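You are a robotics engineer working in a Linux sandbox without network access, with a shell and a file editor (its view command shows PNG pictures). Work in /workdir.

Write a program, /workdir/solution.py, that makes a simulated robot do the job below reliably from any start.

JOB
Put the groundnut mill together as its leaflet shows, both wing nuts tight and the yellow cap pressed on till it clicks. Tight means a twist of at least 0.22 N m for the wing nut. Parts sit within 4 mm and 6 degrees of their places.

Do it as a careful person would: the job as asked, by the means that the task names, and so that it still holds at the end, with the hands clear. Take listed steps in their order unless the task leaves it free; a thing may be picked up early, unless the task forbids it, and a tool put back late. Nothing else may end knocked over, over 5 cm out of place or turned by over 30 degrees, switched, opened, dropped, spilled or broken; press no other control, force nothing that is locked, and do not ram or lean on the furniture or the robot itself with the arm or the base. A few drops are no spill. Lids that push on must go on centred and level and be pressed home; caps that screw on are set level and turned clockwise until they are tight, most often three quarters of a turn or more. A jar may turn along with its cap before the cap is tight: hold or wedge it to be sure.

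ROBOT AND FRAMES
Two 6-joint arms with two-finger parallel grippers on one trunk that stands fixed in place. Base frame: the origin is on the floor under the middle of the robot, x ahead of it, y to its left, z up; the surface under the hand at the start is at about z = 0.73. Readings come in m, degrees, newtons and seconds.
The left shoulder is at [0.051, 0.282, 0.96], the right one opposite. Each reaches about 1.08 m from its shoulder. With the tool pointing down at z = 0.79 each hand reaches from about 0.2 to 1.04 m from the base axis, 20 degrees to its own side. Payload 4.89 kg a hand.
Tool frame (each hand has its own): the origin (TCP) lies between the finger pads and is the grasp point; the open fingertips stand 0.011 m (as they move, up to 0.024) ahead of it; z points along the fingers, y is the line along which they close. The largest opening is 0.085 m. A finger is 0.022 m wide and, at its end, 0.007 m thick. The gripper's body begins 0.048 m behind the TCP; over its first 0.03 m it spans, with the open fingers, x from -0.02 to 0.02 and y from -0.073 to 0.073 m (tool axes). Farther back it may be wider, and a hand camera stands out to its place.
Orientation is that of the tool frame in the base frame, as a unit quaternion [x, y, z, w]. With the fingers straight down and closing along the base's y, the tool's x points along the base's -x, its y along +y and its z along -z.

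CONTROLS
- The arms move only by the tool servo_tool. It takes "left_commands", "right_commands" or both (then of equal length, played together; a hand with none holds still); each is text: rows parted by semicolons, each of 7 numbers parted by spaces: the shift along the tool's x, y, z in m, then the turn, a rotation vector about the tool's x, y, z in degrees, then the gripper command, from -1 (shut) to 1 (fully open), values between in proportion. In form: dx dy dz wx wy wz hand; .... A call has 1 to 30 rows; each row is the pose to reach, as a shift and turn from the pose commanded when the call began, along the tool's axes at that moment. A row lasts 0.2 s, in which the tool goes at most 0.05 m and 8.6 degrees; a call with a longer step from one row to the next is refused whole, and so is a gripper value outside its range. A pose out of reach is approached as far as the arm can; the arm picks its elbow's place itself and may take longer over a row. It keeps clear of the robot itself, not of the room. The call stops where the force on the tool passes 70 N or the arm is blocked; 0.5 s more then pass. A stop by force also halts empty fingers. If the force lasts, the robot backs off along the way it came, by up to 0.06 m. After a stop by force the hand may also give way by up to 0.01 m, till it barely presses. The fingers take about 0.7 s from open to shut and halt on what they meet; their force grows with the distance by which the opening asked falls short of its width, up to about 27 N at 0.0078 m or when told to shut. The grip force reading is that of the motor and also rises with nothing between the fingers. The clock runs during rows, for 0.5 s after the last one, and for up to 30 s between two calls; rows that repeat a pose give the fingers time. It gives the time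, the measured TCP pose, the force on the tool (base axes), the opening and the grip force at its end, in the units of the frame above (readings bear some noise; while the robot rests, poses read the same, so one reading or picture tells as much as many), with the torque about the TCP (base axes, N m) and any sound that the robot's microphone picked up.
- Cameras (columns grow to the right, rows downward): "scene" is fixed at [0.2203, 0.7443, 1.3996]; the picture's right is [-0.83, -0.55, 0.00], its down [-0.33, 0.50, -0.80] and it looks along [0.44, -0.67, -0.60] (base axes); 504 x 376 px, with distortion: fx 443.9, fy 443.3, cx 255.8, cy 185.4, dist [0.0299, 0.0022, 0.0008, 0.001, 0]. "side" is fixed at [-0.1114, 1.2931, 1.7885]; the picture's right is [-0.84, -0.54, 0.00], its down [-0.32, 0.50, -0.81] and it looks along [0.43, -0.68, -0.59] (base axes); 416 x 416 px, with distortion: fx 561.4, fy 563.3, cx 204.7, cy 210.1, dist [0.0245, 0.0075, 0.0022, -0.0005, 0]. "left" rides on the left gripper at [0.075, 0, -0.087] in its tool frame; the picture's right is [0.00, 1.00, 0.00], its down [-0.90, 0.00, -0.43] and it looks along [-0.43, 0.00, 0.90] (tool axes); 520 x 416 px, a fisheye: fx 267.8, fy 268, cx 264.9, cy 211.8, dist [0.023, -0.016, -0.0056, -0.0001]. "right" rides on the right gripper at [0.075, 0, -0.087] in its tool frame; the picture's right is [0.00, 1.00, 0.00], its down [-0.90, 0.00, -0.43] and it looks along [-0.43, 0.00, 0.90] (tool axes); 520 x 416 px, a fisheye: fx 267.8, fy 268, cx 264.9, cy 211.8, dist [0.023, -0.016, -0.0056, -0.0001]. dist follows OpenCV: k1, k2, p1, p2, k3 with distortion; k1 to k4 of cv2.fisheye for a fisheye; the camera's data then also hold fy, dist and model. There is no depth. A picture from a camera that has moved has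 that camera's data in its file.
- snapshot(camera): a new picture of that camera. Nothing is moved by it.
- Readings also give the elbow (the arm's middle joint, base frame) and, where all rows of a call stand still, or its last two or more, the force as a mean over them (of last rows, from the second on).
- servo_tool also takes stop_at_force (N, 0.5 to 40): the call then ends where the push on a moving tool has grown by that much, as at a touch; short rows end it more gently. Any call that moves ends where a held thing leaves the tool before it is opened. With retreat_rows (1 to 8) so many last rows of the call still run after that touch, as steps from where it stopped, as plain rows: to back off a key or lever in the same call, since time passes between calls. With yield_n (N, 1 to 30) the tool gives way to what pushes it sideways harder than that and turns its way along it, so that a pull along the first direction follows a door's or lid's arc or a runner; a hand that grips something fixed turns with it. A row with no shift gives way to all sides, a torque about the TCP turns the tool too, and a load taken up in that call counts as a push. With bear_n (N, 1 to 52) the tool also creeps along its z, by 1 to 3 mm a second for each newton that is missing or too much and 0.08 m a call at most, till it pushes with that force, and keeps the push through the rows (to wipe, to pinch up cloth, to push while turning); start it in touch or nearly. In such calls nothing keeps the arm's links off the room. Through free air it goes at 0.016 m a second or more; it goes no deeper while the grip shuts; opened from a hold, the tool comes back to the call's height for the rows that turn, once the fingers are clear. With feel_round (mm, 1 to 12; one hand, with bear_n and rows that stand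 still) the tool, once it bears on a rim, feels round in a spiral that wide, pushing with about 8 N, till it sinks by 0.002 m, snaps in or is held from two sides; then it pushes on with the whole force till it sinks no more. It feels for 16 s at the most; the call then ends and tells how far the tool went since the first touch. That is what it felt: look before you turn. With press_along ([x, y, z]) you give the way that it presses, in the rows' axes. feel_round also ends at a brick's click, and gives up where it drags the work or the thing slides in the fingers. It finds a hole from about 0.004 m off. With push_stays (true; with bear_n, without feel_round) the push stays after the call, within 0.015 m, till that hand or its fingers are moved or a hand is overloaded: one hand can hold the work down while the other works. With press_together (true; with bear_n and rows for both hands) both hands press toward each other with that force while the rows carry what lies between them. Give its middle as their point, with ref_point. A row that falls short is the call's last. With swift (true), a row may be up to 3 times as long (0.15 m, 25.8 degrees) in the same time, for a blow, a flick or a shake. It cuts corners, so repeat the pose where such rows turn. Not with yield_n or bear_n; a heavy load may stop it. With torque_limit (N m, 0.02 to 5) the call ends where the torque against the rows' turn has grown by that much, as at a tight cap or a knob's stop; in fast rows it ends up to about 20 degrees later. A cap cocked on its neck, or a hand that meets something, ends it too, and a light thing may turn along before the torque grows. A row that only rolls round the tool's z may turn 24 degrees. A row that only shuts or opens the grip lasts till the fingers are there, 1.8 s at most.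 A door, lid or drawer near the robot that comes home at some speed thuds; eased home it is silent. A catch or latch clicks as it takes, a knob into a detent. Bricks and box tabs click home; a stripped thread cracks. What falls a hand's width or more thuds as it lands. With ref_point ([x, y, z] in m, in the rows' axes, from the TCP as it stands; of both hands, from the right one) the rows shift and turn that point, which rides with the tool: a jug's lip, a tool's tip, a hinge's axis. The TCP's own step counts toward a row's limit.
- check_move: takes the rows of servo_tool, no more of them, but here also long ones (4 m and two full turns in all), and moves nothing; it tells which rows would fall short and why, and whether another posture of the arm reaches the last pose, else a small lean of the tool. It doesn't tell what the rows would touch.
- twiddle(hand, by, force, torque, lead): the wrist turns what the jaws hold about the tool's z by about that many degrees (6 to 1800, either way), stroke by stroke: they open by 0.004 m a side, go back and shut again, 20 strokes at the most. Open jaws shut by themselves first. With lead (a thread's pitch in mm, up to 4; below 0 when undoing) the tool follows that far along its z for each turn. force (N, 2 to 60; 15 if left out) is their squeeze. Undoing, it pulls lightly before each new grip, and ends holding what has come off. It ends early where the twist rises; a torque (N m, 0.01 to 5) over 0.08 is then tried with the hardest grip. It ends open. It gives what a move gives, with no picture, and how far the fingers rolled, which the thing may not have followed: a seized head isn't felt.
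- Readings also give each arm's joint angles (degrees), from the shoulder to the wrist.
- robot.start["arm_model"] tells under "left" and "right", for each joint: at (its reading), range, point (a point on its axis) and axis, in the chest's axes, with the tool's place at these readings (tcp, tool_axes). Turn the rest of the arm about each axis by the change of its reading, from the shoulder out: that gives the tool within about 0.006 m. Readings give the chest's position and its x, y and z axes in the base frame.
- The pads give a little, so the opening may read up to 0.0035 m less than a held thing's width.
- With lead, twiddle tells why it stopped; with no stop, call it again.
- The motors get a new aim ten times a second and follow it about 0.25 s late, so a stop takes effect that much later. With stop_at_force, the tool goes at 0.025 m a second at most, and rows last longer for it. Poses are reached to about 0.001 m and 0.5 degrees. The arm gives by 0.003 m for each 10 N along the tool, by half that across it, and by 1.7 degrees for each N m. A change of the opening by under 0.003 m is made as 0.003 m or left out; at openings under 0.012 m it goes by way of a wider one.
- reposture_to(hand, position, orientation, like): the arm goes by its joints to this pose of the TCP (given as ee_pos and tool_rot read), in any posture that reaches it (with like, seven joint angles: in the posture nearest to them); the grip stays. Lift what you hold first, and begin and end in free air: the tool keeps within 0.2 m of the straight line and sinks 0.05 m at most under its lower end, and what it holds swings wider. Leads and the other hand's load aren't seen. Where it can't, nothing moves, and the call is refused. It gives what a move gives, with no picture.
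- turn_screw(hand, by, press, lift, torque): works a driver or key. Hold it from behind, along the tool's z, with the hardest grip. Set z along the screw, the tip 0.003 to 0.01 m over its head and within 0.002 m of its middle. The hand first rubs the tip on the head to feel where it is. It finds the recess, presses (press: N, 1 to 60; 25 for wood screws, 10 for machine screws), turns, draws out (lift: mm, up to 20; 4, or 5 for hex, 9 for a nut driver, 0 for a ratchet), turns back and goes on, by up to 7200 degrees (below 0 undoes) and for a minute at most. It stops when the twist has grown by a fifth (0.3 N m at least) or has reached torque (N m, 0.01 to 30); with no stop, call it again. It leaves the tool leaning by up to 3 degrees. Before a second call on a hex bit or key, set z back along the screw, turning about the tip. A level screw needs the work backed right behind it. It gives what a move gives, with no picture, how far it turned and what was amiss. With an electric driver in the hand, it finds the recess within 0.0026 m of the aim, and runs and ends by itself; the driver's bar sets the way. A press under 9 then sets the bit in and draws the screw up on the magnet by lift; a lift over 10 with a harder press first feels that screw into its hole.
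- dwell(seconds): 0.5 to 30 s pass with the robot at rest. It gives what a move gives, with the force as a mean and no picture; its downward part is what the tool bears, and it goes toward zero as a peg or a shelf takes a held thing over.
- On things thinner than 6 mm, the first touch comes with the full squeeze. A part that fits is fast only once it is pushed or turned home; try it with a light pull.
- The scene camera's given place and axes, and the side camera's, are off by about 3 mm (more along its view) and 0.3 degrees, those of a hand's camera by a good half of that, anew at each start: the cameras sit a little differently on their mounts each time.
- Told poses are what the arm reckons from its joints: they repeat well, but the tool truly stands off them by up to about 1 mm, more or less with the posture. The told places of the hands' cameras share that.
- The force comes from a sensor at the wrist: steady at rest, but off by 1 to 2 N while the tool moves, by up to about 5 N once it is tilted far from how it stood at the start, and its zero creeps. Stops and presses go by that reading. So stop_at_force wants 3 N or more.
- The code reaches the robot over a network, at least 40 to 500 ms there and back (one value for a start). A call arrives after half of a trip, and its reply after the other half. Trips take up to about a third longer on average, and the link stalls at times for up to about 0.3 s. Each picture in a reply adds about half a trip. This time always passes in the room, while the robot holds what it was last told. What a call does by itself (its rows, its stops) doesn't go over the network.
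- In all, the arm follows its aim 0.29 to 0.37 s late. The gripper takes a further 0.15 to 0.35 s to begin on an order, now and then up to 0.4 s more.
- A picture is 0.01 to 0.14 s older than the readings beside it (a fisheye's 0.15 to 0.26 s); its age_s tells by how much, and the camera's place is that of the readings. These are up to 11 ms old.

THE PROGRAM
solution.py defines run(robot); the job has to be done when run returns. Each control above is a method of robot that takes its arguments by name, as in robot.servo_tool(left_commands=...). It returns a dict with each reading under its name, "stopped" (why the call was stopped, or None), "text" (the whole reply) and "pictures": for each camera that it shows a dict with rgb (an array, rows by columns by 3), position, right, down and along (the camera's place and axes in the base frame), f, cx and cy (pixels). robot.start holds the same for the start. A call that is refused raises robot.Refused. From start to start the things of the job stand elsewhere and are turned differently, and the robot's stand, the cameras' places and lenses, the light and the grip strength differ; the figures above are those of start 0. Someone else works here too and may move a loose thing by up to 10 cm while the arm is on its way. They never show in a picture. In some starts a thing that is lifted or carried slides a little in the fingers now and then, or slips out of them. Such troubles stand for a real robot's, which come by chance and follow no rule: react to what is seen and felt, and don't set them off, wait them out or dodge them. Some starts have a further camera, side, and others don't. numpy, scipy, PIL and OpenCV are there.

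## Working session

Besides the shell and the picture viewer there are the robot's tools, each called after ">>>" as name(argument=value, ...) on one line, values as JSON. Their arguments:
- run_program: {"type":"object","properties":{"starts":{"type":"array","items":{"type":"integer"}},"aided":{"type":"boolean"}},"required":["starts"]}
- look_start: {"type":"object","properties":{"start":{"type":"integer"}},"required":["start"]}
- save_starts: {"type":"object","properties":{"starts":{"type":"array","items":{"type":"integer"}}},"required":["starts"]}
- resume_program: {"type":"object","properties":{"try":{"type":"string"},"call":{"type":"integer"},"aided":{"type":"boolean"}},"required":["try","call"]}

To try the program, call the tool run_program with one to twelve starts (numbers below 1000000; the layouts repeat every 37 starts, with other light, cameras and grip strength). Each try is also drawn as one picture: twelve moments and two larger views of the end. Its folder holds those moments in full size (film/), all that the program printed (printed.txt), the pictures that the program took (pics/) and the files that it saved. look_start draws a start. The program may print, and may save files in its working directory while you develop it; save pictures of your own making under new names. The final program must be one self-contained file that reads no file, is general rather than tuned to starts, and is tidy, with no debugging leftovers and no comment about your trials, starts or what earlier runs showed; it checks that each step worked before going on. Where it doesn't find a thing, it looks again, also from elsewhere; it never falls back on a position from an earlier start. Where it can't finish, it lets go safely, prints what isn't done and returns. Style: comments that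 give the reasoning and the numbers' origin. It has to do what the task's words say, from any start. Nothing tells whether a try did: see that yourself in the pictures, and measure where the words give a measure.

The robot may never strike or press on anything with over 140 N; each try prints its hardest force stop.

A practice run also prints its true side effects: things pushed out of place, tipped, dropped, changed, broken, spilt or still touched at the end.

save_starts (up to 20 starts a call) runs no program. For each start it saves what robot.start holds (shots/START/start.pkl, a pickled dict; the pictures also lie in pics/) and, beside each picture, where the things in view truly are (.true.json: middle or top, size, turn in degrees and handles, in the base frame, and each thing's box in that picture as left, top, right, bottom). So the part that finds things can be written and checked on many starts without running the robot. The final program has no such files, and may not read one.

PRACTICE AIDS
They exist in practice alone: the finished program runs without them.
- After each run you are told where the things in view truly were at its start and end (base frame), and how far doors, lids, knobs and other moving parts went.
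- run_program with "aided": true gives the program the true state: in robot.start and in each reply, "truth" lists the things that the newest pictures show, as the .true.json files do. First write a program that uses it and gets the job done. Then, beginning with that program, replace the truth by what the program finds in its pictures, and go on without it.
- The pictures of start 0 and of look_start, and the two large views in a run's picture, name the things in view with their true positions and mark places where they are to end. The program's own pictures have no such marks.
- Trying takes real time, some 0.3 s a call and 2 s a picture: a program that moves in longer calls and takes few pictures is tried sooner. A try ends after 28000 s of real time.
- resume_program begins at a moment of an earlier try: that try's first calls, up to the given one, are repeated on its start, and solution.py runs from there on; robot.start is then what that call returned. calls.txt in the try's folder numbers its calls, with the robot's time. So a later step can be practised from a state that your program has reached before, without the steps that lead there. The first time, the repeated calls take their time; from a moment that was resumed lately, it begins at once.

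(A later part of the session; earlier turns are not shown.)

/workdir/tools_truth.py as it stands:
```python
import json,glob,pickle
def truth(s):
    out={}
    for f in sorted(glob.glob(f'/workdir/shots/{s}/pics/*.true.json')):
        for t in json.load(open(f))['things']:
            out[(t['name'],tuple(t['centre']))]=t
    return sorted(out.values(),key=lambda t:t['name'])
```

```bash
cd /workdir; python3 -c "
from tools_truth import *
import numpy as np, cv2
for s in range(37):
    for t in truth(s):
        if t['tilt']!=0 or abs(t['foot_top_z'][0]-0.73)>0.002 and t['name']!='mill spindle': print(s,t)
for k in range(3):
  ims=[]
  for s in range(k*12+1,k*12+13):
    ims.append(cv2.imread(f'shots/{s}/pics/000_left.png'))
  cv2.imwrite(f'v/m{k}.png',np.vstack([np.hstack(ims[i*4:i*4+4]) for i in range(3)]))
"
```

```text
1 {'name': 'post spacer', 'centre': [0.686, 0.235, 0.746], 'size': [0.018, 0.018, 0.064], 'yaw': 87.0, 'tilt': 77, 'foot_top_z': [0.729, 0.762], 'box': [171, 217, 196, 231]}
3 {'name': 'post spacer', 'centre': [0.844, -0.035, 0.774], 'size': [0.018, 0.018, 0.064], 'yaw': -111.0, 'tilt': 0, 'foot_top_z': [0.742, 0.806], 'box': [239, 331, 251, 355]}
5 {'name': 'post spacer', 'centre': [0.639, 0.109, 0.739], 'size': [0.018, 0.018, 0.064], 'yaw': 141.0, 'tilt': 90, 'foot_top_z': [0.726, 0.751], 'box': [217, 234, 241, 250]}
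6 {'name': 'post spacer', 'centre': [0.658, -0.005, 0.774], 'size': [0.018, 0.018, 0.064], 'yaw': -150.0, 'tilt': 0, 'foot_top_z': [0.742, 0.806], 'box': [197, 226, 204, 251]}
7 {'name': 'post spacer', 'centre': [0.726, 0.069, 0.774], 'size': [0.018, 0.018, 0.064], 'yaw': -127.0, 'tilt': 0, 'foot_top_z': [0.742, 0.806], 'box': [250, 250, 262, 272]}
8 {'name': 'post spacer', 'centre': [0.705, 0.133, 0.751], 'size': [0.018, 0.018, 0.064], 'yaw': 72.0, 'tilt': 90, 'foot_top_z': [0.738, 0.763], 'box': [158, 250, 190, 271]}
8 {'name': 'post spacer', 'centre': [0.744, 0.056, 0.774], 'size': [0.018, 0.018, 0.064], 'yaw': 4.0, 'tilt': 0, 'foot_top_z': [0.742, 0.807], 'box': [178, 272, 188, 302]}
11 {'name': 'post spacer', 'centre': [0.632, 0.149, 0.774], 'size': [0.018, 0.018, 0.064], 'yaw': 167.0, 'tilt': 0, 'foot_top_z': [0.742, 0.806], 'box': [207, 247, 215, 268]}
12 {'name': 'post spacer', 'centre': [0.487, 0.158, 0.774], 'size': [0.018, 0.018, 0.064], 'yaw': -128.0, 'tilt': 0, 'foot_top_z': [0.742, 0.806], 'box': [235, 223, 244, 249]}
14 {'name': 'post spacer', 'centre': [0.601, 0.068, 0.774], 'size': [0.018, 0.018, 0.064], 'yaw': 176.0, 'tilt': 0, 'foot_top_z': [0.742, 0.806], 'box': [268, 228, 280, 249]}
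14 {'name': 'post spacer', 'centre': [0.68, 0.065, 0.774], 'size': [0.018, 0.018, 0.064], 'yaw': 130.0, 'tilt': 2, 'foot_top_z': [0.741, 0.807], 'box': [235, 234, 246, 254]}
15 {'name': 'post spacer', 'centre': [0.711, 0.007, 0.739], 'size': [0.018, 0.018, 0.064], 'yaw': -120.0, 'tilt': 90, 'foot_top_z': [0.727, 0.75], 'box': [191, 209, 207, 222]}
15 {'name': 'post spacer', 'centre': [0.622, 0.112, 0.774], 'size': [0.018, 0.018, 0.064], 'yaw': 120.0, 'tilt': 0, 'foot_top_z': [0.742, 0.806], 'box': [210, 222, 216, 242]}
16 {'name': 'post spacer', 'centre': [0.819, -0.248, 0.739], 'size': [0.018, 0.018, 0.064], 'yaw': 28.0, 'tilt': 90, 'foot_top_z': [0.726, 0.751], 'box': [215, 186, 221, 200]}
16 {'name': 'post spacer', 'centre': [0.719, 0.066, 0.774], 'size': [0.018, 0.018, 0.064], 'yaw': -98.0, 'tilt': 0, 'foot_top_z': [0.742, 0.806], 'box': [202, 233, 208, 253]}
17 {'name': 'post spacer', 'centre': [0.638, 0.247, 0.774], 'size': [0.018, 0.018, 0.064], 'yaw': 14.0, 'tilt': 0, 'foot_top_z': [0.742, 0.806], 'box': [188, 235, 196, 259]}
18 {'name': 'post spacer', 'centre': [0.475, 0.008, 0.739], 'size': [0.018, 0.018, 0.064], 'yaw': -84.0, 'tilt': 90, 'foot_top_z': [0.727, 0.75], 'box': [99, 244, 126, 259]}
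20 {'name': 'post spacer', 'centre': [0.706, 0.087, 0.774], 'size': [0.018, 0.018, 0.064], 'yaw': 126.0, 'tilt': 0, 'foot_top_z': [0.742, 0.806], 'box': [206, 240, 212, 260]}
20 {'name': 'post spacer', 'centre': [0.895, -0.09, 0.774], 'size': [0.018, 0.018, 0.064], 'yaw': -27.0, 'tilt': 0, 'foot_top_z': [0.742, 0.806], 'box': [167, 200, 173, 219]}
24 {'name': 'post spacer', 'centre': [0.71, -0.065, 0.774], 'size': [0.018, 0.018, 0.064], 'yaw': 82.0, 'tilt': 0, 'foot_top_z': [0.742, 0.806], 'box': [201, 173, 207, 193]}
24 {'name': 'post spacer', 'centre': [0.627, 0.017, 0.774], 'size': [0.018, 0.018, 0.064], 'yaw': 98.0, 'tilt': 0, 'foot_top_z': [0.742, 0.806], 'box': [209, 192, 215, 213]}
25 {'name': 'post spacer', 'centre': [0.727, 0.144, 0.739], 'size': [0.018, 0.018, 0.064], 'yaw': 128.0, 'tilt': 90, 'foot_top_z': [0.73, 0.748], 'box': [157, 211, 180, 231]}
27 {'name': 'post spacer', 'centre': [0.791, 0.013, 0.774], 'size': [0.018, 0.018, 0.064], 'yaw': -116.0, 'tilt': 0, 'foot_top_z': [0.742, 0.806], 'box': [183, 186, 188, 201]}
28 {'name': 'post spacer', 'centre': [0.587, 0.095, 0.774], 'size': [0.018, 0.018, 0.064], 'yaw': 153.0, 'tilt': 0, 'foot_top_z': [0.742, 0.806], 'box': [214, 224, 222, 247]}
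35 {'name': 'post spacer', 'centre': [0.778, -0.081, 0.774], 'size': [0.018, 0.018, 0.064], 'yaw': 68.0, 'tilt': 0, 'foot_top_z': [0.742, 0.806], 'box': [320, 248, 328, 260]}
36 {'name': 'post spacer', 'centre': [0.694, 0.074, 0.748], 'size': [0.018, 0.018, 0.064], 'yaw': -116.0, 'tilt': 73, 'foot_top_z': [0.728, 0.768], 'box': [179, 239, 201, 246]}
36 {'name': 'post spacer', 'centre': [0.588, -0.031, 0.739], 'size': [0.018, 0.018, 0.064], 'yaw': -124.0, 'tilt': 90, 'foot_top_z': [0.728, 0.751], 'box': [223, 223, 239, 238]}
```

View /workdir/v/m0.png

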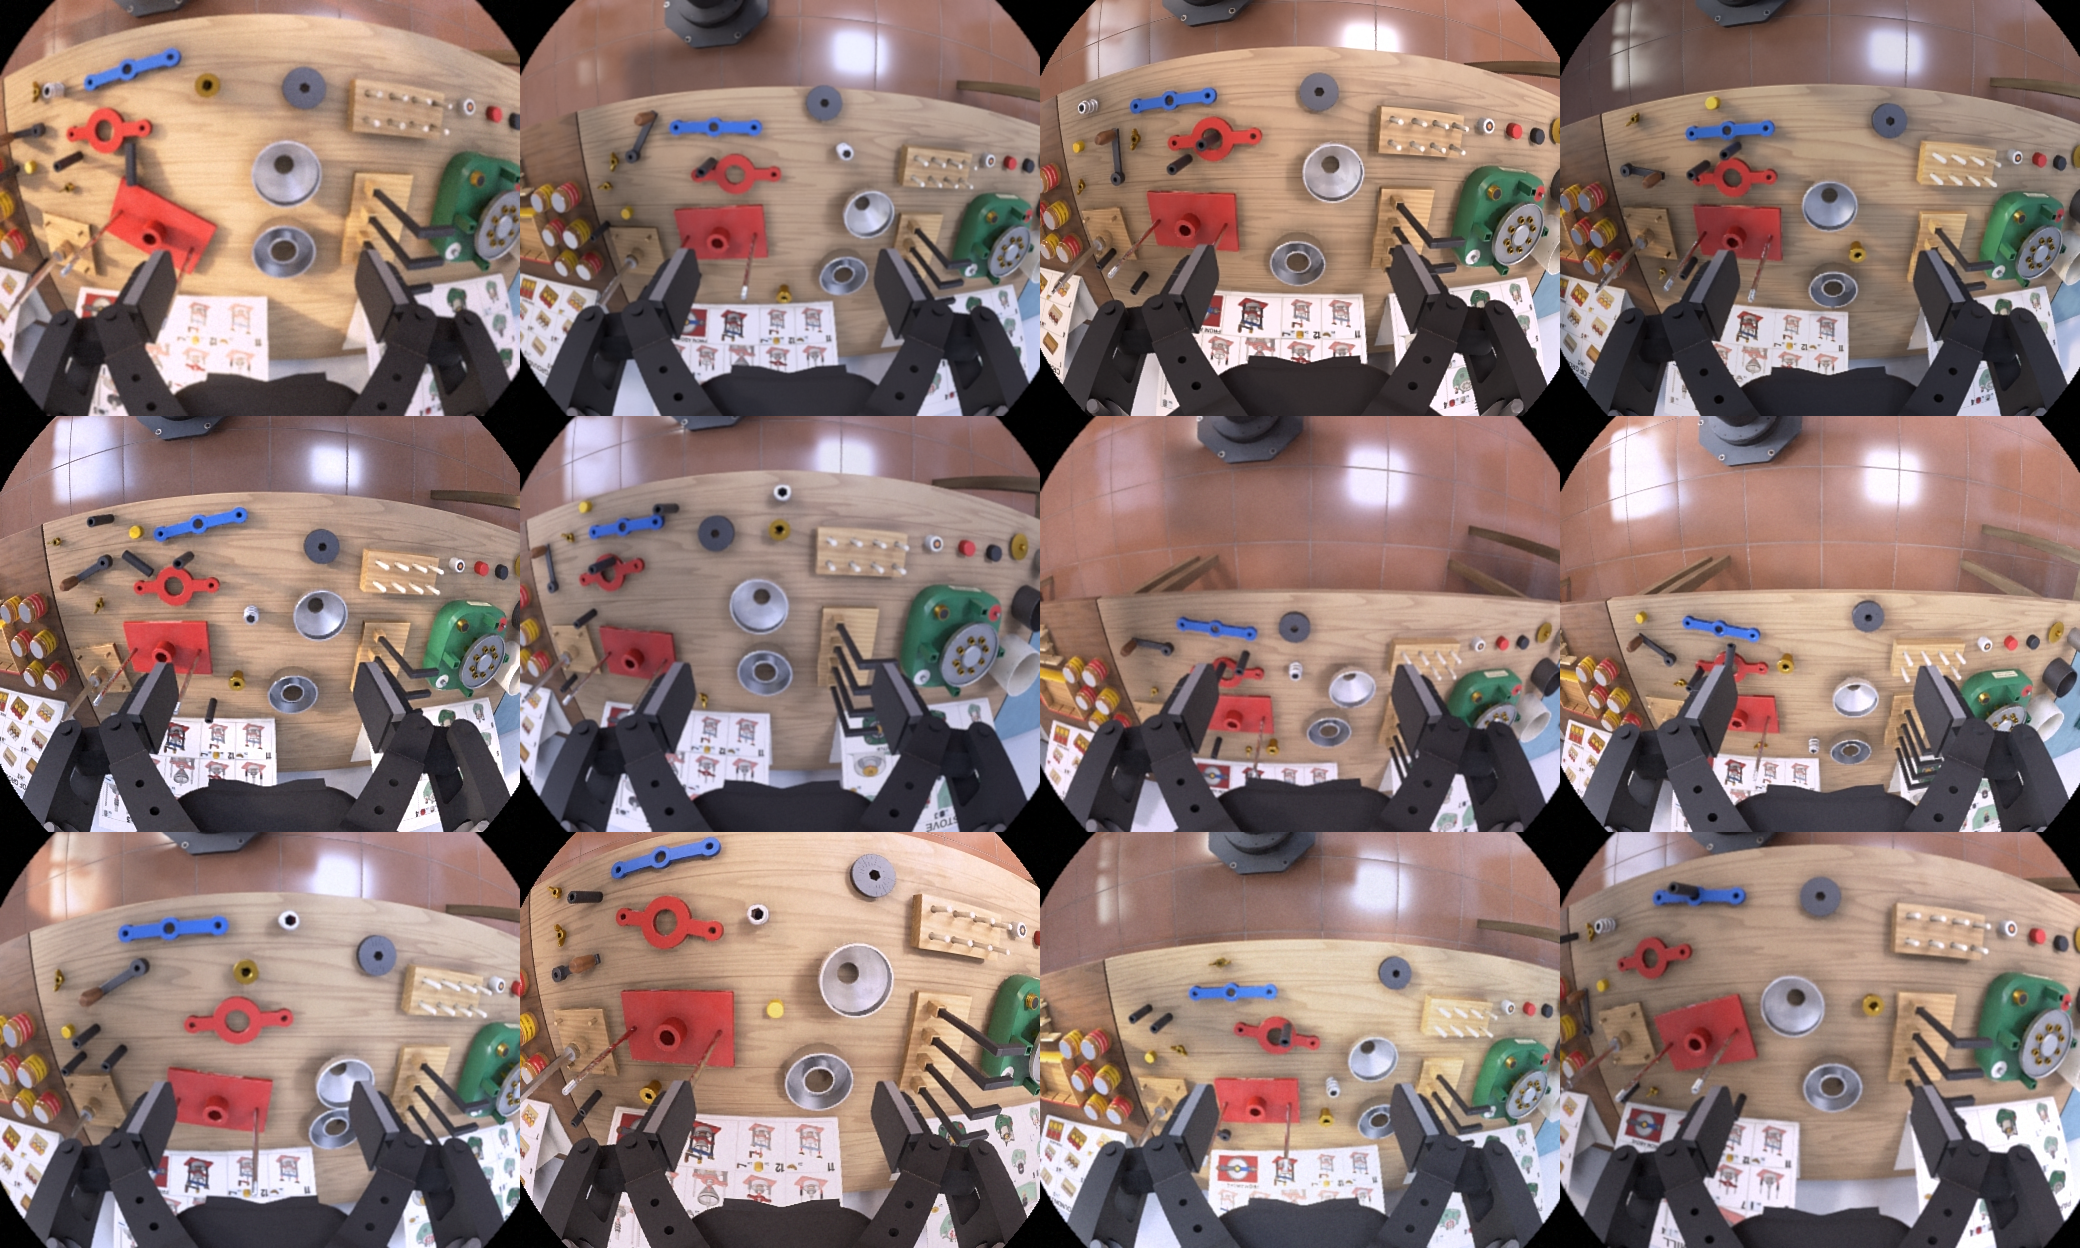

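```bash
cd /workdir; cat > lib0.py <<'E'
import numpy as np, cv2, pickle
from scipy.spatial.transform import Rotation as Rot
DOWN = Rot.from_quat([0,1,0,0])
def down(yaw=0, pitch=0):
    return Rot.from_euler('z',yaw,degrees=True)*Rot.from_euler('y',-pitch,degrees=True)*DOWN
class Arm:
    def __init__(s, robot, side):
        s.robot=robot; s.side=side; s.g=1.0; s.take(robot.start)
    def take(s, r):
        s.r=r
        s.p=np.array(r[s.side+'_ee_pos']); s.R=Rot.from_quat(r[s.side+'_tool_rot'])
        s.f=np.array(r[s.side+'_force'])
        return r
    def rows(s,p,R,g,step=0.04,turn=8):
        d=s.R.inv().apply(np.array(p)-s.p); w=(s.R.inv()*R).as_rotvec(degrees=True)
        n=max(1,int(np.ceil(max(np.linalg.norm(d)/step,np.linalg.norm(w)/turn))))
        return [list(d*k/n)+list(w*k/n)+[g] for k in range(1,n+1)]
    def send(s,rows,**kw):
        txt='; '.join(' '.join('%.5f'%v for v in r) for r in rows)
        return s.take(s.robot.servo_tool(**{s.side+'_commands':txt},**kw))
    def move(s,p=None,R=None,g=None,step=0.04,hold=0,**kw):
        p=s.p if p is None else p; R=s.R if R is None else R
        if g is not None: s.g=g
        while True:
            rows=s.rows(p,R,s.g,step)
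            rows+= [rows[-1]]*hold
            r=s.send(rows[:30],**kw)
            if len(rows)<=30 or r['stopped']: return r
    def snap(s,name=None):
        r=s.robot.snapshot(camera=s.side)
        pic=r['pictures'][s.side]
        if name:
            pickle.dump({'pic':pic,'p':s.p,'q':s.R.as_quat(),'truth':r.get('truth')},open(name+'.pkl','wb'))
        return pic
E
cat lib0.py > solution.py; cat >> solution.py <<'E'
def run(robot):
    print(robot.start.keys()); print(robot.start.get('truth'))
    L=Arm(robot,'left')
    r=L.move([0.7,0.15,1.15],down(0,0)); print(r['text']); print(r.keys(), r['pictures'].keys())
    r=L.move([0.85,0.15,1.12],down(0,25)); print(r['text'])
    r=robot.snapshot(camera='left'); print(r['text'], r.keys())
    L.snap('a')
    r=L.move([0.92,0.15,1.05],down(0,35)); print(r['text'])
    L.snap('b')
E
```

```text
(no output)
```

>>> run_program(starts=[0], aided=true)

```text
start 0: the program ran to its end; ended at 5 s after 6 calls; force stops 0; side effects: none; picture: runs/003_start0/film.png
truly, at the start (base frame, m): mill base middle [0.756, 0.148, 0.823], turned -89.0 degrees; paste pan middle [0.822, 0.354, 0.747], turned -29.0 degrees; spindle bush middle [0.891, 0.162, 0.748], turned 90.0 degrees; mill spindle middle [0.81, -0.058, 0.843], turned -95.0 degrees; grinding burr middle [0.559, 0.392, 0.737], turned -104.0 degrees; feed worm middle [0.512, 0.303, 0.75], turned -180.0 degrees; post spacer middle [0.504, -0.05, 0.762], turned -5.0 degrees; post spacer middle [0.775, -0.16, 0.762], turned -173.0 degrees; post spacer middle [0.915, -0.046, 0.762], turned -109.0 degrees; post spacer middle [0.707, -0.099, 0.762], turned 104.0 degrees; grinding plate middle [0.637, 0.149, 0.736], turned -89.0 degrees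; mill hopper middle [0.668, 0.352, 0.76], turned -89.0 degrees; mill bridge middle [0.539, 0.077, 0.736], turned 72.0 degrees; mill crank middle [0.596, -0.092, 0.759], turned 1.0 degrees; wing nut middle [0.908, 0.077, 0.739], turned -84.0 degrees; wing nut middle [0.521, -0.146, 0.739], turned 160.0 degrees
truly, at the end (base frame, m): mill base middle [0.756, 0.148, 0.823], turned -89.0 degrees; paste pan middle [0.822, 0.354, 0.747], turned -29.0 degrees; spindle bush middle [0.891, 0.162, 0.748], turned 90.0 degrees; mill spindle middle [0.81, -0.058, 0.843], turned -95.0 degrees; grinding burr middle [0.559, 0.392, 0.737], turned -104.0 degrees; feed worm middle [0.512, 0.303, 0.75], turned -180.0 degrees; post spacer middle [0.504, -0.05, 0.762], turned -5.0 degrees; post spacer middle [0.775, -0.16, 0.762], turned -173.0 degrees; post spacer middle [0.915, -0.046, 0.762], turned -109.0 degrees; post spacer middle [0.707, -0.099, 0.762], turned 104.0 degrees; grinding plate middle [0.637, 0.149, 0.736], turned -89.0 degrees; mill hopper middle [0.668, 0.352, 0.76], turned -89.0 degrees; mill bridge middle [0.539, 0.077, 0.736], turned 72.0 degrees; mill crank middle [0.596, -0.092, 0.759], turned 1.0 degrees; wing nut middle [0.908, 0.077, 0.739], turned -84.0 degrees; wing nut middle [0.521, -0.146, 0.739], turned 160.0 degrees
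right_ee_pos: [0.6966, -0.2788, 1.019]
right_tool_rot: [0.0, 1.0, 0.0, 0.0]
right_force: [0.2, -0.1, 0.1]
right_moment: [0.03, 0.03, 0.01]
right_grip_width: 0.0853
right_finger_force: 0.1
right_joint angles: [0.7, 21.7, 0.0, 82.1, 103.9, 90.0, 0.7]
right_elbow: [0.217, -0.4112, 1.3552]
left joints allow a turn about the tool's z of: [180.0, -160.0]
chest position: [0.0002, -0.0001, 0.9601]
chest axes: [[1.0, -0.0001, -0.0001], [0.0001, 1.0, 0.0], [0.0001, 0.0, 1.0]]
dict_keys(['stopped', 'text', 'time_s', 'left_ee_pos', 'left_tool_rot', 'left_force', 'left_moment', 'left_grip_width', 'left_finger_force', 'left_joint angles', 'left_elbow', 'right_ee_pos', 'right_tool_rot', 'right_force', 'right_moment', 'right_grip_width', 'right_finger_force', 'right_joint angles', 'right_elbow', "left joints allow a turn about the tool's z of", 'chest position', 'chest axes', 'truth', 'pictures']) dict_keys([])
time_s: 3.0
left_ee_pos: [0.8497, 0.1492, 1.1199]
left_tool_rot: [0.0, 0.977, -0.002, 0.214]
left_force: [-2.2, 0.7, 1.2]
left_moment: [-0.12, -0.2, -0.06]
left_grip_width: 0.0853
left_finger_force: 0.2
left_joint angles: [11.0, 35.1, 0.0, 56.3, 115.7, 94.3, 10.0]
left_elbow: [0.2981, 0.3668, 1.308]
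right_ee_pos: [0.6964, -0.2788, 1.0191]
right_tool_rot: [0.0, 1.0, 0.0, 0.0]
right_force: [-0.4, -0.2, 0.0]
right_moment: [0.02, -0.06, 0.0]
right_grip_width: 0.0853
right_finger_force: 0.0
right_joint angles: [0.7, 21.7, 0.0, 82.1, 103.9, 90.0, 0.7]
right_elbow: [0.217, -0.4112, 1.3552]
left joints allow a turn about the tool's z of: [180.0, -160.0]
chest position: [0.0001, -0.0002, 0.9601]
chest axes: [[1.0, 0.0, 0.0], [0.0, 1.0, 0.0001], [0.0, -0.0001, 1.0]]
taken dict_keys(['stopped', 'text', 'taken', 'truth', 'pictures'])
time_s: 4.5
left_ee_pos: [0.9205, 0.1508, 1.0506]
left_tool_rot: [0.001, 0.954, 0.0, 0.301]
left_force: [-3.3, 1.0, 1.4]
left_moment: [-0.13, -0.25, -0.09]
left_grip_width: 0.0853
left_finger_force: 0.0
left_joint angles: [10.4, 43.4, 0.0, 58.0, 135.9, 96.0, 8.5]
left_elbow: [0.3459, 0.3602, 1.2688]
right_ee_pos: [0.6965, -0.2788, 1.0191]
right_tool_rot: [0.0, 1.0, 0.0, 0.0]
right_force: [0.0, 0.0, -0.2]
right_moment: [0.0, 0.01, 0.0]
right_grip_width: 0.0853
right_finger_force: 0.0
right_joint angles: [0.7, 21.7, 0.0, 82.1, 103.9, 90.0, 0.7]
right_elbow: [0.217, -0.4112, 1.3552]
left joints allow a turn about the tool's z of: [180.0, -160.0]
chest position: [0.0001, -0.0001, 0.9601]
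chest axes: [[1.0, 0.0, 0.0], [0.0, 1.0, 0.0], [0.0, 0.0, 1.0]]
```

```bash
cd /workdir; ls -R runs/003_start0 | head -50; cat runs/003_start0/calls.txt | cut -c1-200; head -c 1500 runs/003_start0/printed.txt; python3 -c "
import pickle,cv2,glob
for n in 'ab':
    f=glob.glob(f'runs/003_start0/**/{n}.pkl',recursive=True)[0]
    d=pickle.load(open(f,'rb'))
    cv2.imwrite(f'v/{n}.png',cv2.resize(d['pic']['rgb'][::-1,::-1,::-1],None,fx=3,fy=3,interpolation=cv2.INTER_CUBIC))
"
```

```text
runs/003_start0:
a.pkl
b.pkl
calls.txt
film
film.png
pics
printed.txt
solution.py

runs/003_start0/film:
00_0s.png
01_0s.png
02_0s.png
03_0s.png
04_0s.png
05_0s.png
06_5s.png
07_5s.png
08_5s.png
09_5s.png
10_5s.png
11_5s.png

runs/003_start0/pics:
000_left.json
000_left.png
000_right.json
000_right.png
000_scene.json
000_scene.png
000_side.json
000_side.png
003_left.json
003_left.png
004_left.json
004_left.png
006_left.json
006_left.png
1 1.5 s servo_tool
2 3.0 s servo_tool
3 3.1 s snapshot
4 3.2 s snapshot
5 4.5 s servo_tool
6 4.6 s snapshot
dict_keys(['stopped', 'text', 'time_s', 'left_ee_pos', 'left_tool_rot', 'left_force', 'left_moment', 'left_grip_width', 'left_finger_force', 'left_joint angles', 'left_elbow', 'right_ee_pos', 'right_tool_rot', 'right_force', 'right_moment', 'right_grip_width', 'right_finger_force', 'right_joint angles', 'right_elbow', 'chest position', 'chest axes', 'truth', 'pictures', 'arm_model'])
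[{'name': 'mill base', 'centre': [0.756, 0.148, 0.823], 'size': [0.175, 0.115, 0.187], 'yaw': -89.0, 'tilt': 0, 'foot_top_z': [0.73, 0.917]}, {'name': 'paste pan', 'centre': [0.822, 0.354, 0.747], 'size': [0.101, 0.101, 0.034], 'yaw': -29.0, 'tilt': 0, 'foot_top_z': [0.73, 0.764]}, {'name': 'spindle bush', 'centre': [0.891, 0.162, 0.748], 'size': [0.033, 0.031, 0.036], 'yaw': 90.0, 'tilt': 0, 'foot_top_z': [0.73, 0.766]}, {'name': 'mill spindle', 'centre': [0.81, -0.058, 0.843], 'size': [0.026, 0.026, 0.202], 'yaw': -95.0, 'tilt': 0, 'foot_top_z': [0.742, 0.943]}, {'name': 'grinding burr', 'centre': [0.559, 0.392, 0.737], 'size': [0.057, 0.058, 0.015], 'yaw': -104.0, 'tilt': 0, 'foot_top_z': [0.73, 0.745]}, {'name': 'feed worm', 'centre': [0.512, 0.303, 0.75], 'size': [0.025, 0.025, 0.04], 'yaw': -180.0, 'tilt': 0, 'foot_top_z': [0.73, 0.77]}, {'name': 'post spacer', 'centre': [0.504, -0.05, 0.762], 'size': [0.018, 0.018, 0.064], 'yaw': -5.0, 'tilt': 0, 'foot_top_z': [0.73, 0.794]}, {'name': 'post spacer', 'centre': [0.775, -0.16, 0.762], 'size': [0.018, 0.018, 0.064], 'yaw': -173.0, 'tilt': 0, '
```

View /workdir/v/b.png

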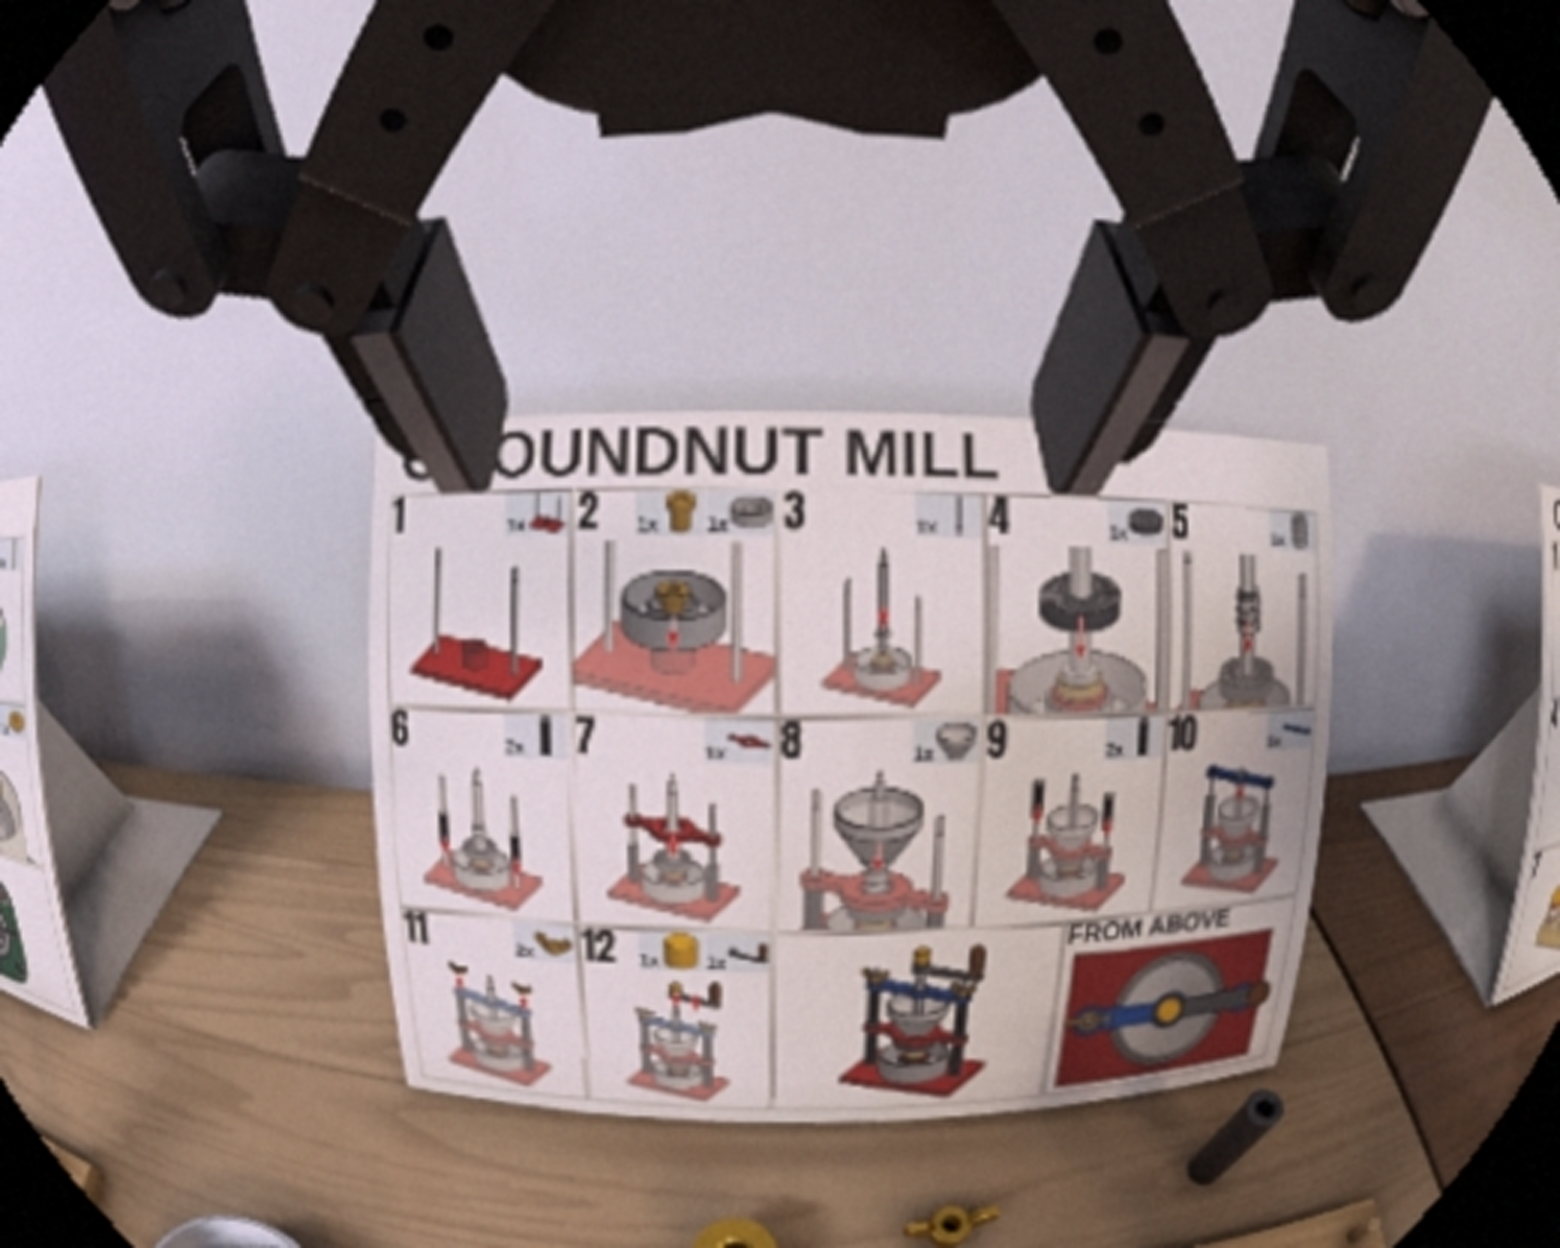

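```bash
cd /workdir; cat > cam.py <<'E'
import numpy as np, cv2, pickle, glob
def project(pic,P):
    P=np.asarray(P,float); d=P-pic['position']
    x=d@pic['right']; y=d@pic['down']; z=d@pic['along']
    k=pic['dist']
    if pic['model']=='fisheye':
        r=np.hypot(x,y)+1e-12; t=np.arctan2(r,z); t2=t*t
        s=t*(1+t2*(k[0]+t2*(k[1]+t2*(k[2]+t2*k[3]))))/r
        return np.stack([pic['cx']+pic['f']*x*s,pic['cy']+pic['fy']*y*s],-1)
    x=x/z;y=y/z;r2=x*x+y*y;s=1+k[0]*r2+k[1]*r2*r2+k[4]*r2**3
    return np.stack([pic['cx']+pic['f']*(x*s+2*k[2]*x*y+k[3]*(r2+2*x*x)),pic['cy']+pic['fy']*(y*s+k[2]*(r2+2*y*y)+2*k[3]*x*y)],-1)
def ray(pic,uv):
    uv=np.asarray(uv,float);k=pic['dist']
    x=(uv[...,0]-pic['cx'])/pic['f'];y=(uv[...,1]-pic['cy'])/pic['fy']
    rd=np.hypot(x,y)+1e-12;t=rd.copy()
    for _ in range(10):
        t2=t*t;t=rd/(1+t2*(k[0]+t2*(k[1]+t2*(k[2]+t2*k[3]))))
    s=np.sin(t)/rd
    return (x*s)[...,None]*pic['right']+(y*s)[...,None]*pic['down']+np.cos(t)[...,None]*pic['along']
def hit(pic,uv,z):
    d=ray(pic,uv);return pic['position']+d*((z-pic['position'][2])/d[...,2])[...,None]
def plane(pic,o,a,b,half,res):
    """image of plane through o; columns along a, rows along b"""
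    hx,hy=(half,half) if np.isscalar(half) else half
    u=np.arange(-hx,hx+res/2,res);v=np.arange(-hy,hy+res/2,res)
    P=np.asarray(o)+u[None,:,None]*np.asarray(a,float)+v[:,None,None]*np.asarray(b,float)
    uv=project(pic,P).astype(np.float32)
    return cv2.remap(pic['rgb'],uv[...,0],uv[...,1],cv2.INTER_CUBIC)
def load(run,n):
    return pickle.load(open(glob.glob(f'/workdir/runs/{run}*/{n}.pkl')[0],'rb'))
def tri(obs):
    A=np.zeros((3,3));b=np.zeros(3)
    for pic,uv in obs:
        d=ray(pic,np.array(uv,float));M=np.eye(3)-np.outer(d,d);A+=M;b+=M@pic['position']
    return np.linalg.solve(A,b)
def save(n,im): cv2.imwrite(f'/workdir/v/{n}.png',np.ascontiguousarray(im[...,::-1]) if im.ndim==3 else im)
E
python3 -c "
from cam import *
b=load('003','b')['pic']; a=load('003','a')['pic']
f=lambda u,v:(519-(u-1)/3,415-(v-1)/3)
print(hit(b,np.array(f(410,1085)),0.73),hit(b,np.array(f(1275,1065)),0.73))
s=pickle.load(open('shots/0/start.pkl','rb'))['pictures']['scene']
# top-left corner
d=ray(b,np.array(f(378,420.)))
best=min(((np.linalg.norm(project(s,b['position']+t*d)-[7,88]),t) for t in np.arange(.1,.6,.001)))
print(best,b['position']+best[1]*d)
"
```

```text
[0.96984188 0.3178119  0.73      ] [ 0.96102044 -0.10688806  0.73      ]
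(np.float64(3.6085044852069528), np.float64(0.3600000000000002)) [1.11845454 0.31382777 0.99694366]
```

```bash
cd /workdir; cat lib0.py > solution.py; cat >> solution.py <<'E'
CAM=np.array([0.075,0,-0.087]); ALONG=np.array([-0.43,0,0.903])
def aim(A,target,dist,R):
    c=np.array(target)-R.apply(ALONG)*dist
    return c-R.apply(CAM)
def run(robot):
    L=Arm(robot,'left')
    L.move([0.7,0.15,1.15],down(0,0))
    L.move([0.85,0.15,1.12],down(0,25))
    for i,(s,pitch) in enumerate([(0.21,34),(0.13,25),(0.05,10)]):
        for j,y in enumerate([0.24,0.11,-0.02][::(1 if i%2==0 else -1)]):
            t=np.array([0.965+0.5*s,y,0.73+0.866*s]); R=down(0,pitch)
            p=aim(L,t,0.165,R)
            r=L.move(p,R,hold=1)
            print(i,j,np.round(p,3),r['stopped'],L.p)
            L.snap(f'l{i}{j}')
    L.move(L.p+[0,0,0.2])
E
```

```text
(no output)
```

>>> run_program(starts=[0])

```text
start 0: the program ran to its end; ended at 18 s after 21 calls; force stops 0; side effects: none; picture: runs/004_start0/film.png
truly, at the start (base frame, m): mill base middle [0.756, 0.148, 0.823], turned -89.0 degrees; paste pan middle [0.822, 0.354, 0.747], turned -29.0 degrees; spindle bush middle [0.891, 0.162, 0.748], turned 90.0 degrees; mill spindle middle [0.81, -0.058, 0.843], turned -95.0 degrees; grinding burr middle [0.559, 0.392, 0.737], turned -104.0 degrees; feed worm middle [0.512, 0.303, 0.75], turned -180.0 degrees; post spacer middle [0.504, -0.05, 0.762], turned -5.0 degrees; post spacer middle [0.775, -0.16, 0.762], turned -173.0 degrees; post spacer middle [0.915, -0.046, 0.762], turned -109.0 degrees; post spacer middle [0.707, -0.099, 0.762], turned 104.0 degrees; grinding plate middle [0.637, 0.149, 0.736], turned -89.0 degrees; mill hopper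 middle [0.668, 0.352, 0.76], turned -89.0 degrees; mill bridge middle [0.539, 0.077, 0.736], turned 72.0 degrees; mill crank middle [0.596, -0.092, 0.759], turned 1.0 degrees; wing nut middle [0.908, 0.077, 0.739], turned -84.0 degrees; wing nut middle [0.521, -0.146, 0.739], turned 160.0 degrees
truly, at the end (base frame, m): mill base middle [0.756, 0.148, 0.823], turned -89.0 degrees; paste pan middle [0.822, 0.354, 0.747], turned -29.0 degrees; spindle bush middle [0.891, 0.162, 0.748], turned 90.0 degrees; mill spindle middle [0.81, -0.058, 0.843], turned -95.0 degrees; grinding burr middle [0.559, 0.392, 0.737], turned -104.0 degrees; feed worm middle [0.512, 0.303, 0.75], turned -180.0 degrees; post spacer middle [0.504, -0.05, 0.762], turned -5.0 degrees; post spacer middle [0.775, -0.16, 0.762], turned -173.0 degrees; post spacer middle [0.915, -0.046, 0.762], turned -109.0 degrees; post spacer middle [0.707, -0.099, 0.762], turned 104.0 degrees; grinding plate middle [0.637, 0.149, 0.736], turned -89.0 degrees; mill hopper middle [0.668, 0.352, 0.76], turned -89.0 degrees; mill bridge middle [0.539, 0.077, 0.736], turned 72.0 degrees; mill crank middle [0.596, -0.092, 0.759], turned 1.0 degrees; wing nut middle [0.908, 0.077, 0.739], turned -84.0 degrees; wing nut middle [0.521, -0.146, 0.739], turned 160.0 degrees
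0 0 [1.039 0.24  0.966] None [1.0394 0.24   0.9654]
0 1 [1.039 0.11  0.966] None [1.0377 0.1096 0.9653]
0 2 [ 1.039 -0.02   0.966] None [1.0377 0.1096 0.9655]
1 0 [ 1.007 -0.02   0.9  ] None [1.0329 0.0995 0.96  ]
1 1 [1.007 0.11  0.9  ] None [1.0072 0.1102 0.9009]
1 2 [1.007 0.24  0.9  ] None [1.0083 0.2405 0.9007]
2 0 [0.983 0.24  0.835] None [0.9826 0.2403 0.8352]
2 1 [0.983 0.11  0.835] None [0.9814 0.1495 0.8347]
2 2 [ 0.983 -0.02   0.835] None [0.9797 0.1386 0.8338]
```

```bash
cd /workdir; python3 -c "
from cam import *
up=np.array([0.5,0,0.866])
rows=[]
for names,s in [(['l00','l01'],0.21),(['l12','l11'],0.13),(['l20','l22'],0.05)]:
    ims=[]
    for n,y in zip(names,[0.21,0.0]):
        pic=load('004',n)['pic']
        ims.append(plane(pic,np.array([0.965,y,0.73])+s*up,[0,-1,0],-up,(0.11,0.05),0.00022))
    rows.append(np.hstack(ims))
save('leaf',np.vstack(rows))
"
```

```text
(no output)
```

View /workdir/v/leaf.png

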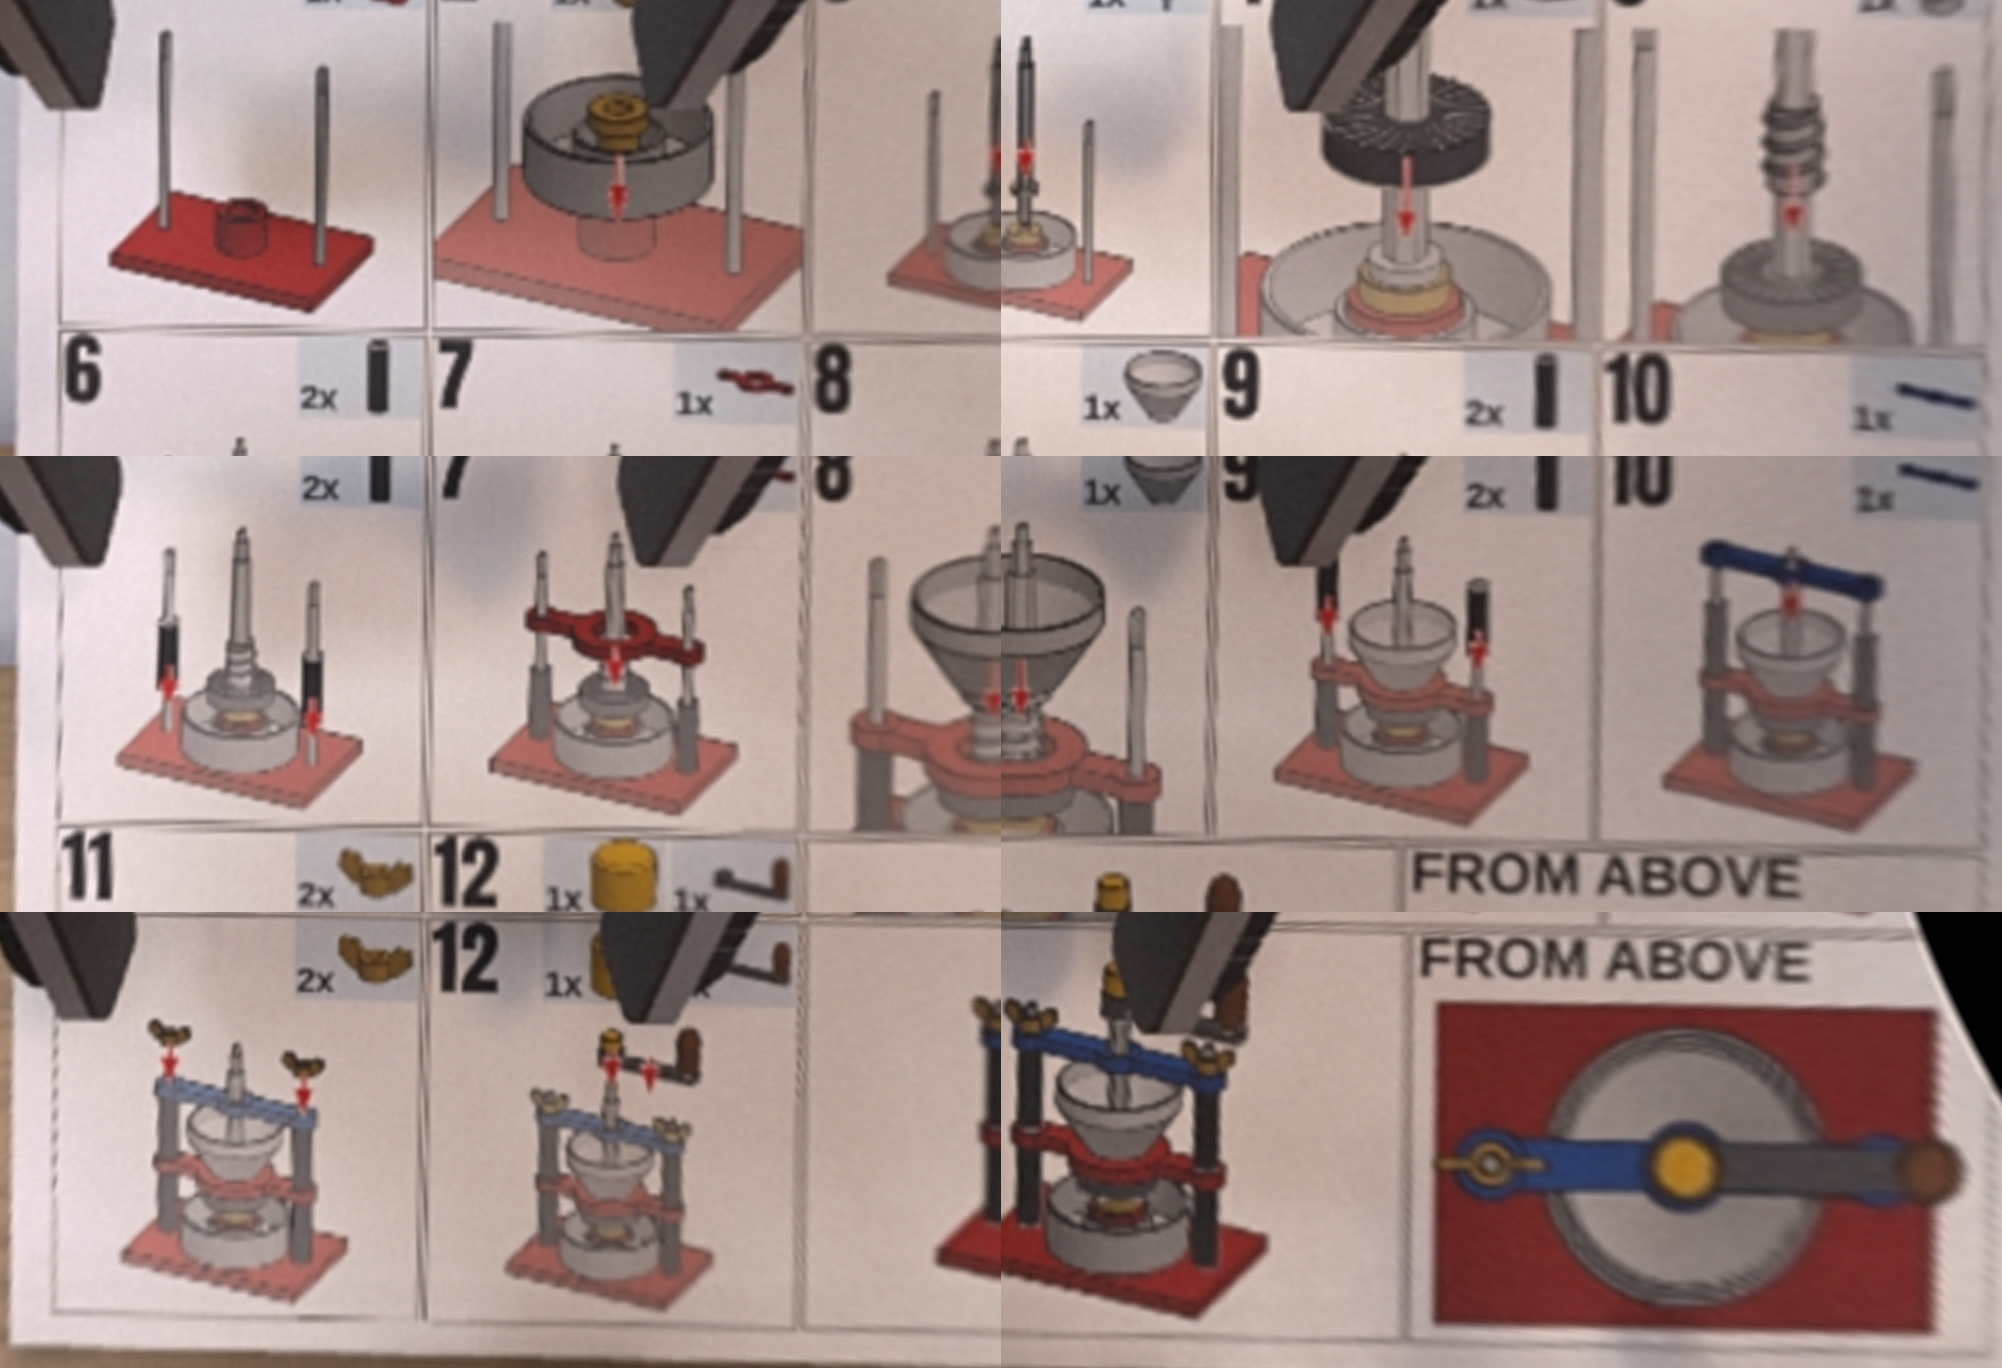

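```bash
cd /workdir; cat lib0.py > solution.py; cat >> solution.py <<'E'
CAM=np.array([0.075,0,-0.087]); ALONG=np.array([-0.43,0,0.903])
def aim(A,target,dist,R):
    c=np.array(target)-R.apply(ALONG)*dist
    return c-R.apply(CAM)
def run(robot):
    L=Arm(robot,'left'); Rr=Arm(robot,'right')
    def above(A,name,xy,z,yaw=0):
        R=down(yaw)
        c=np.array([xy[0],xy[1],z+0.087])
        p=c-R.apply(CAM)
        A.move([A.p[0],A.p[1],1.0]); A.move([p[0],p[1],1.0],R)
        r=A.move(p,R,hold=1)
        if r['stopped']: print(name,r['stopped'])
        A.snap(name)
    def obl(A,name,t,dist,yaw,pitch):
        R=down(yaw,pitch); p=aim(A,t,dist,R)
        A.move([A.p[0],A.p[1],1.03]); A.move([p[0],p[1],1.03],R)
        r=A.move(p,R,hold=1)
        if r['stopped']: print(name,r['stopped'])
        A.snap(name)
    above(L,'burr',[0.559,0.392],0.81,-90)
    above(L,'worm',[0.512,0.303],0.81,-60)
    above(L,'hopper',[0.668,0.352],0.84,-60)
    above(L,'pan',[0.822,0.354],0.83,180-30)
    above(L,'bridge',[0.539,0.077],0.80,0)
    above(L,'plate',[0.637,0.149],0.80,90)
    above(L,'base',[0.756,0.148],0.95,0)
    above(L,'bush',[0.891,0.162],0.83,90)
    obl(L,'base_s',[0.756,0.148,0.83],0.25,0,30)
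    obl(L,'base_s2',[0.756,0.218,0.90],0.15,0,35)
    obl(L,'hopper_s',[0.668,0.352,0.76],0.2,0,35)
    obl(L,'pan_s',[0.822,0.354,0.75],0.2,0,20)
    obl(L,'worm_s',[0.512,0.303,0.75],0.16,0,30)
    obl(L,'burr_s',[0.559,0.392,0.74],0.16,0,25)
    L.move([L.p[0],L.p[1],1.05]);L.move([0.6,0.4,1.05],down())
    Rr.take(L.r)
    above(Rr,'crank',[0.58,-0.092],0.83,0)
    above(Rr,'nut',[0.521,-0.146],0.81,-90)
    above(Rr,'spacer',[0.504,-0.05],0.83,0)
    above(Rr,'spindle',[0.81,-0.058],0.975,0)
    obl(Rr,'spindle_s',[0.81,-0.058,0.92],0.15,0,40)
    obl(Rr,'spindle_s2',[0.81,-0.058,0.83],0.22,0,35)
    obl(Rr,'crank_s',[0.596,-0.092,0.75],0.19,90,25)
    obl(Rr,'nut_s',[0.521,-0.146,0.74],0.15,70,25)
    Rr.move([Rr.p[0],Rr.p[1],1.05])
E
```

```text
(no output)
```

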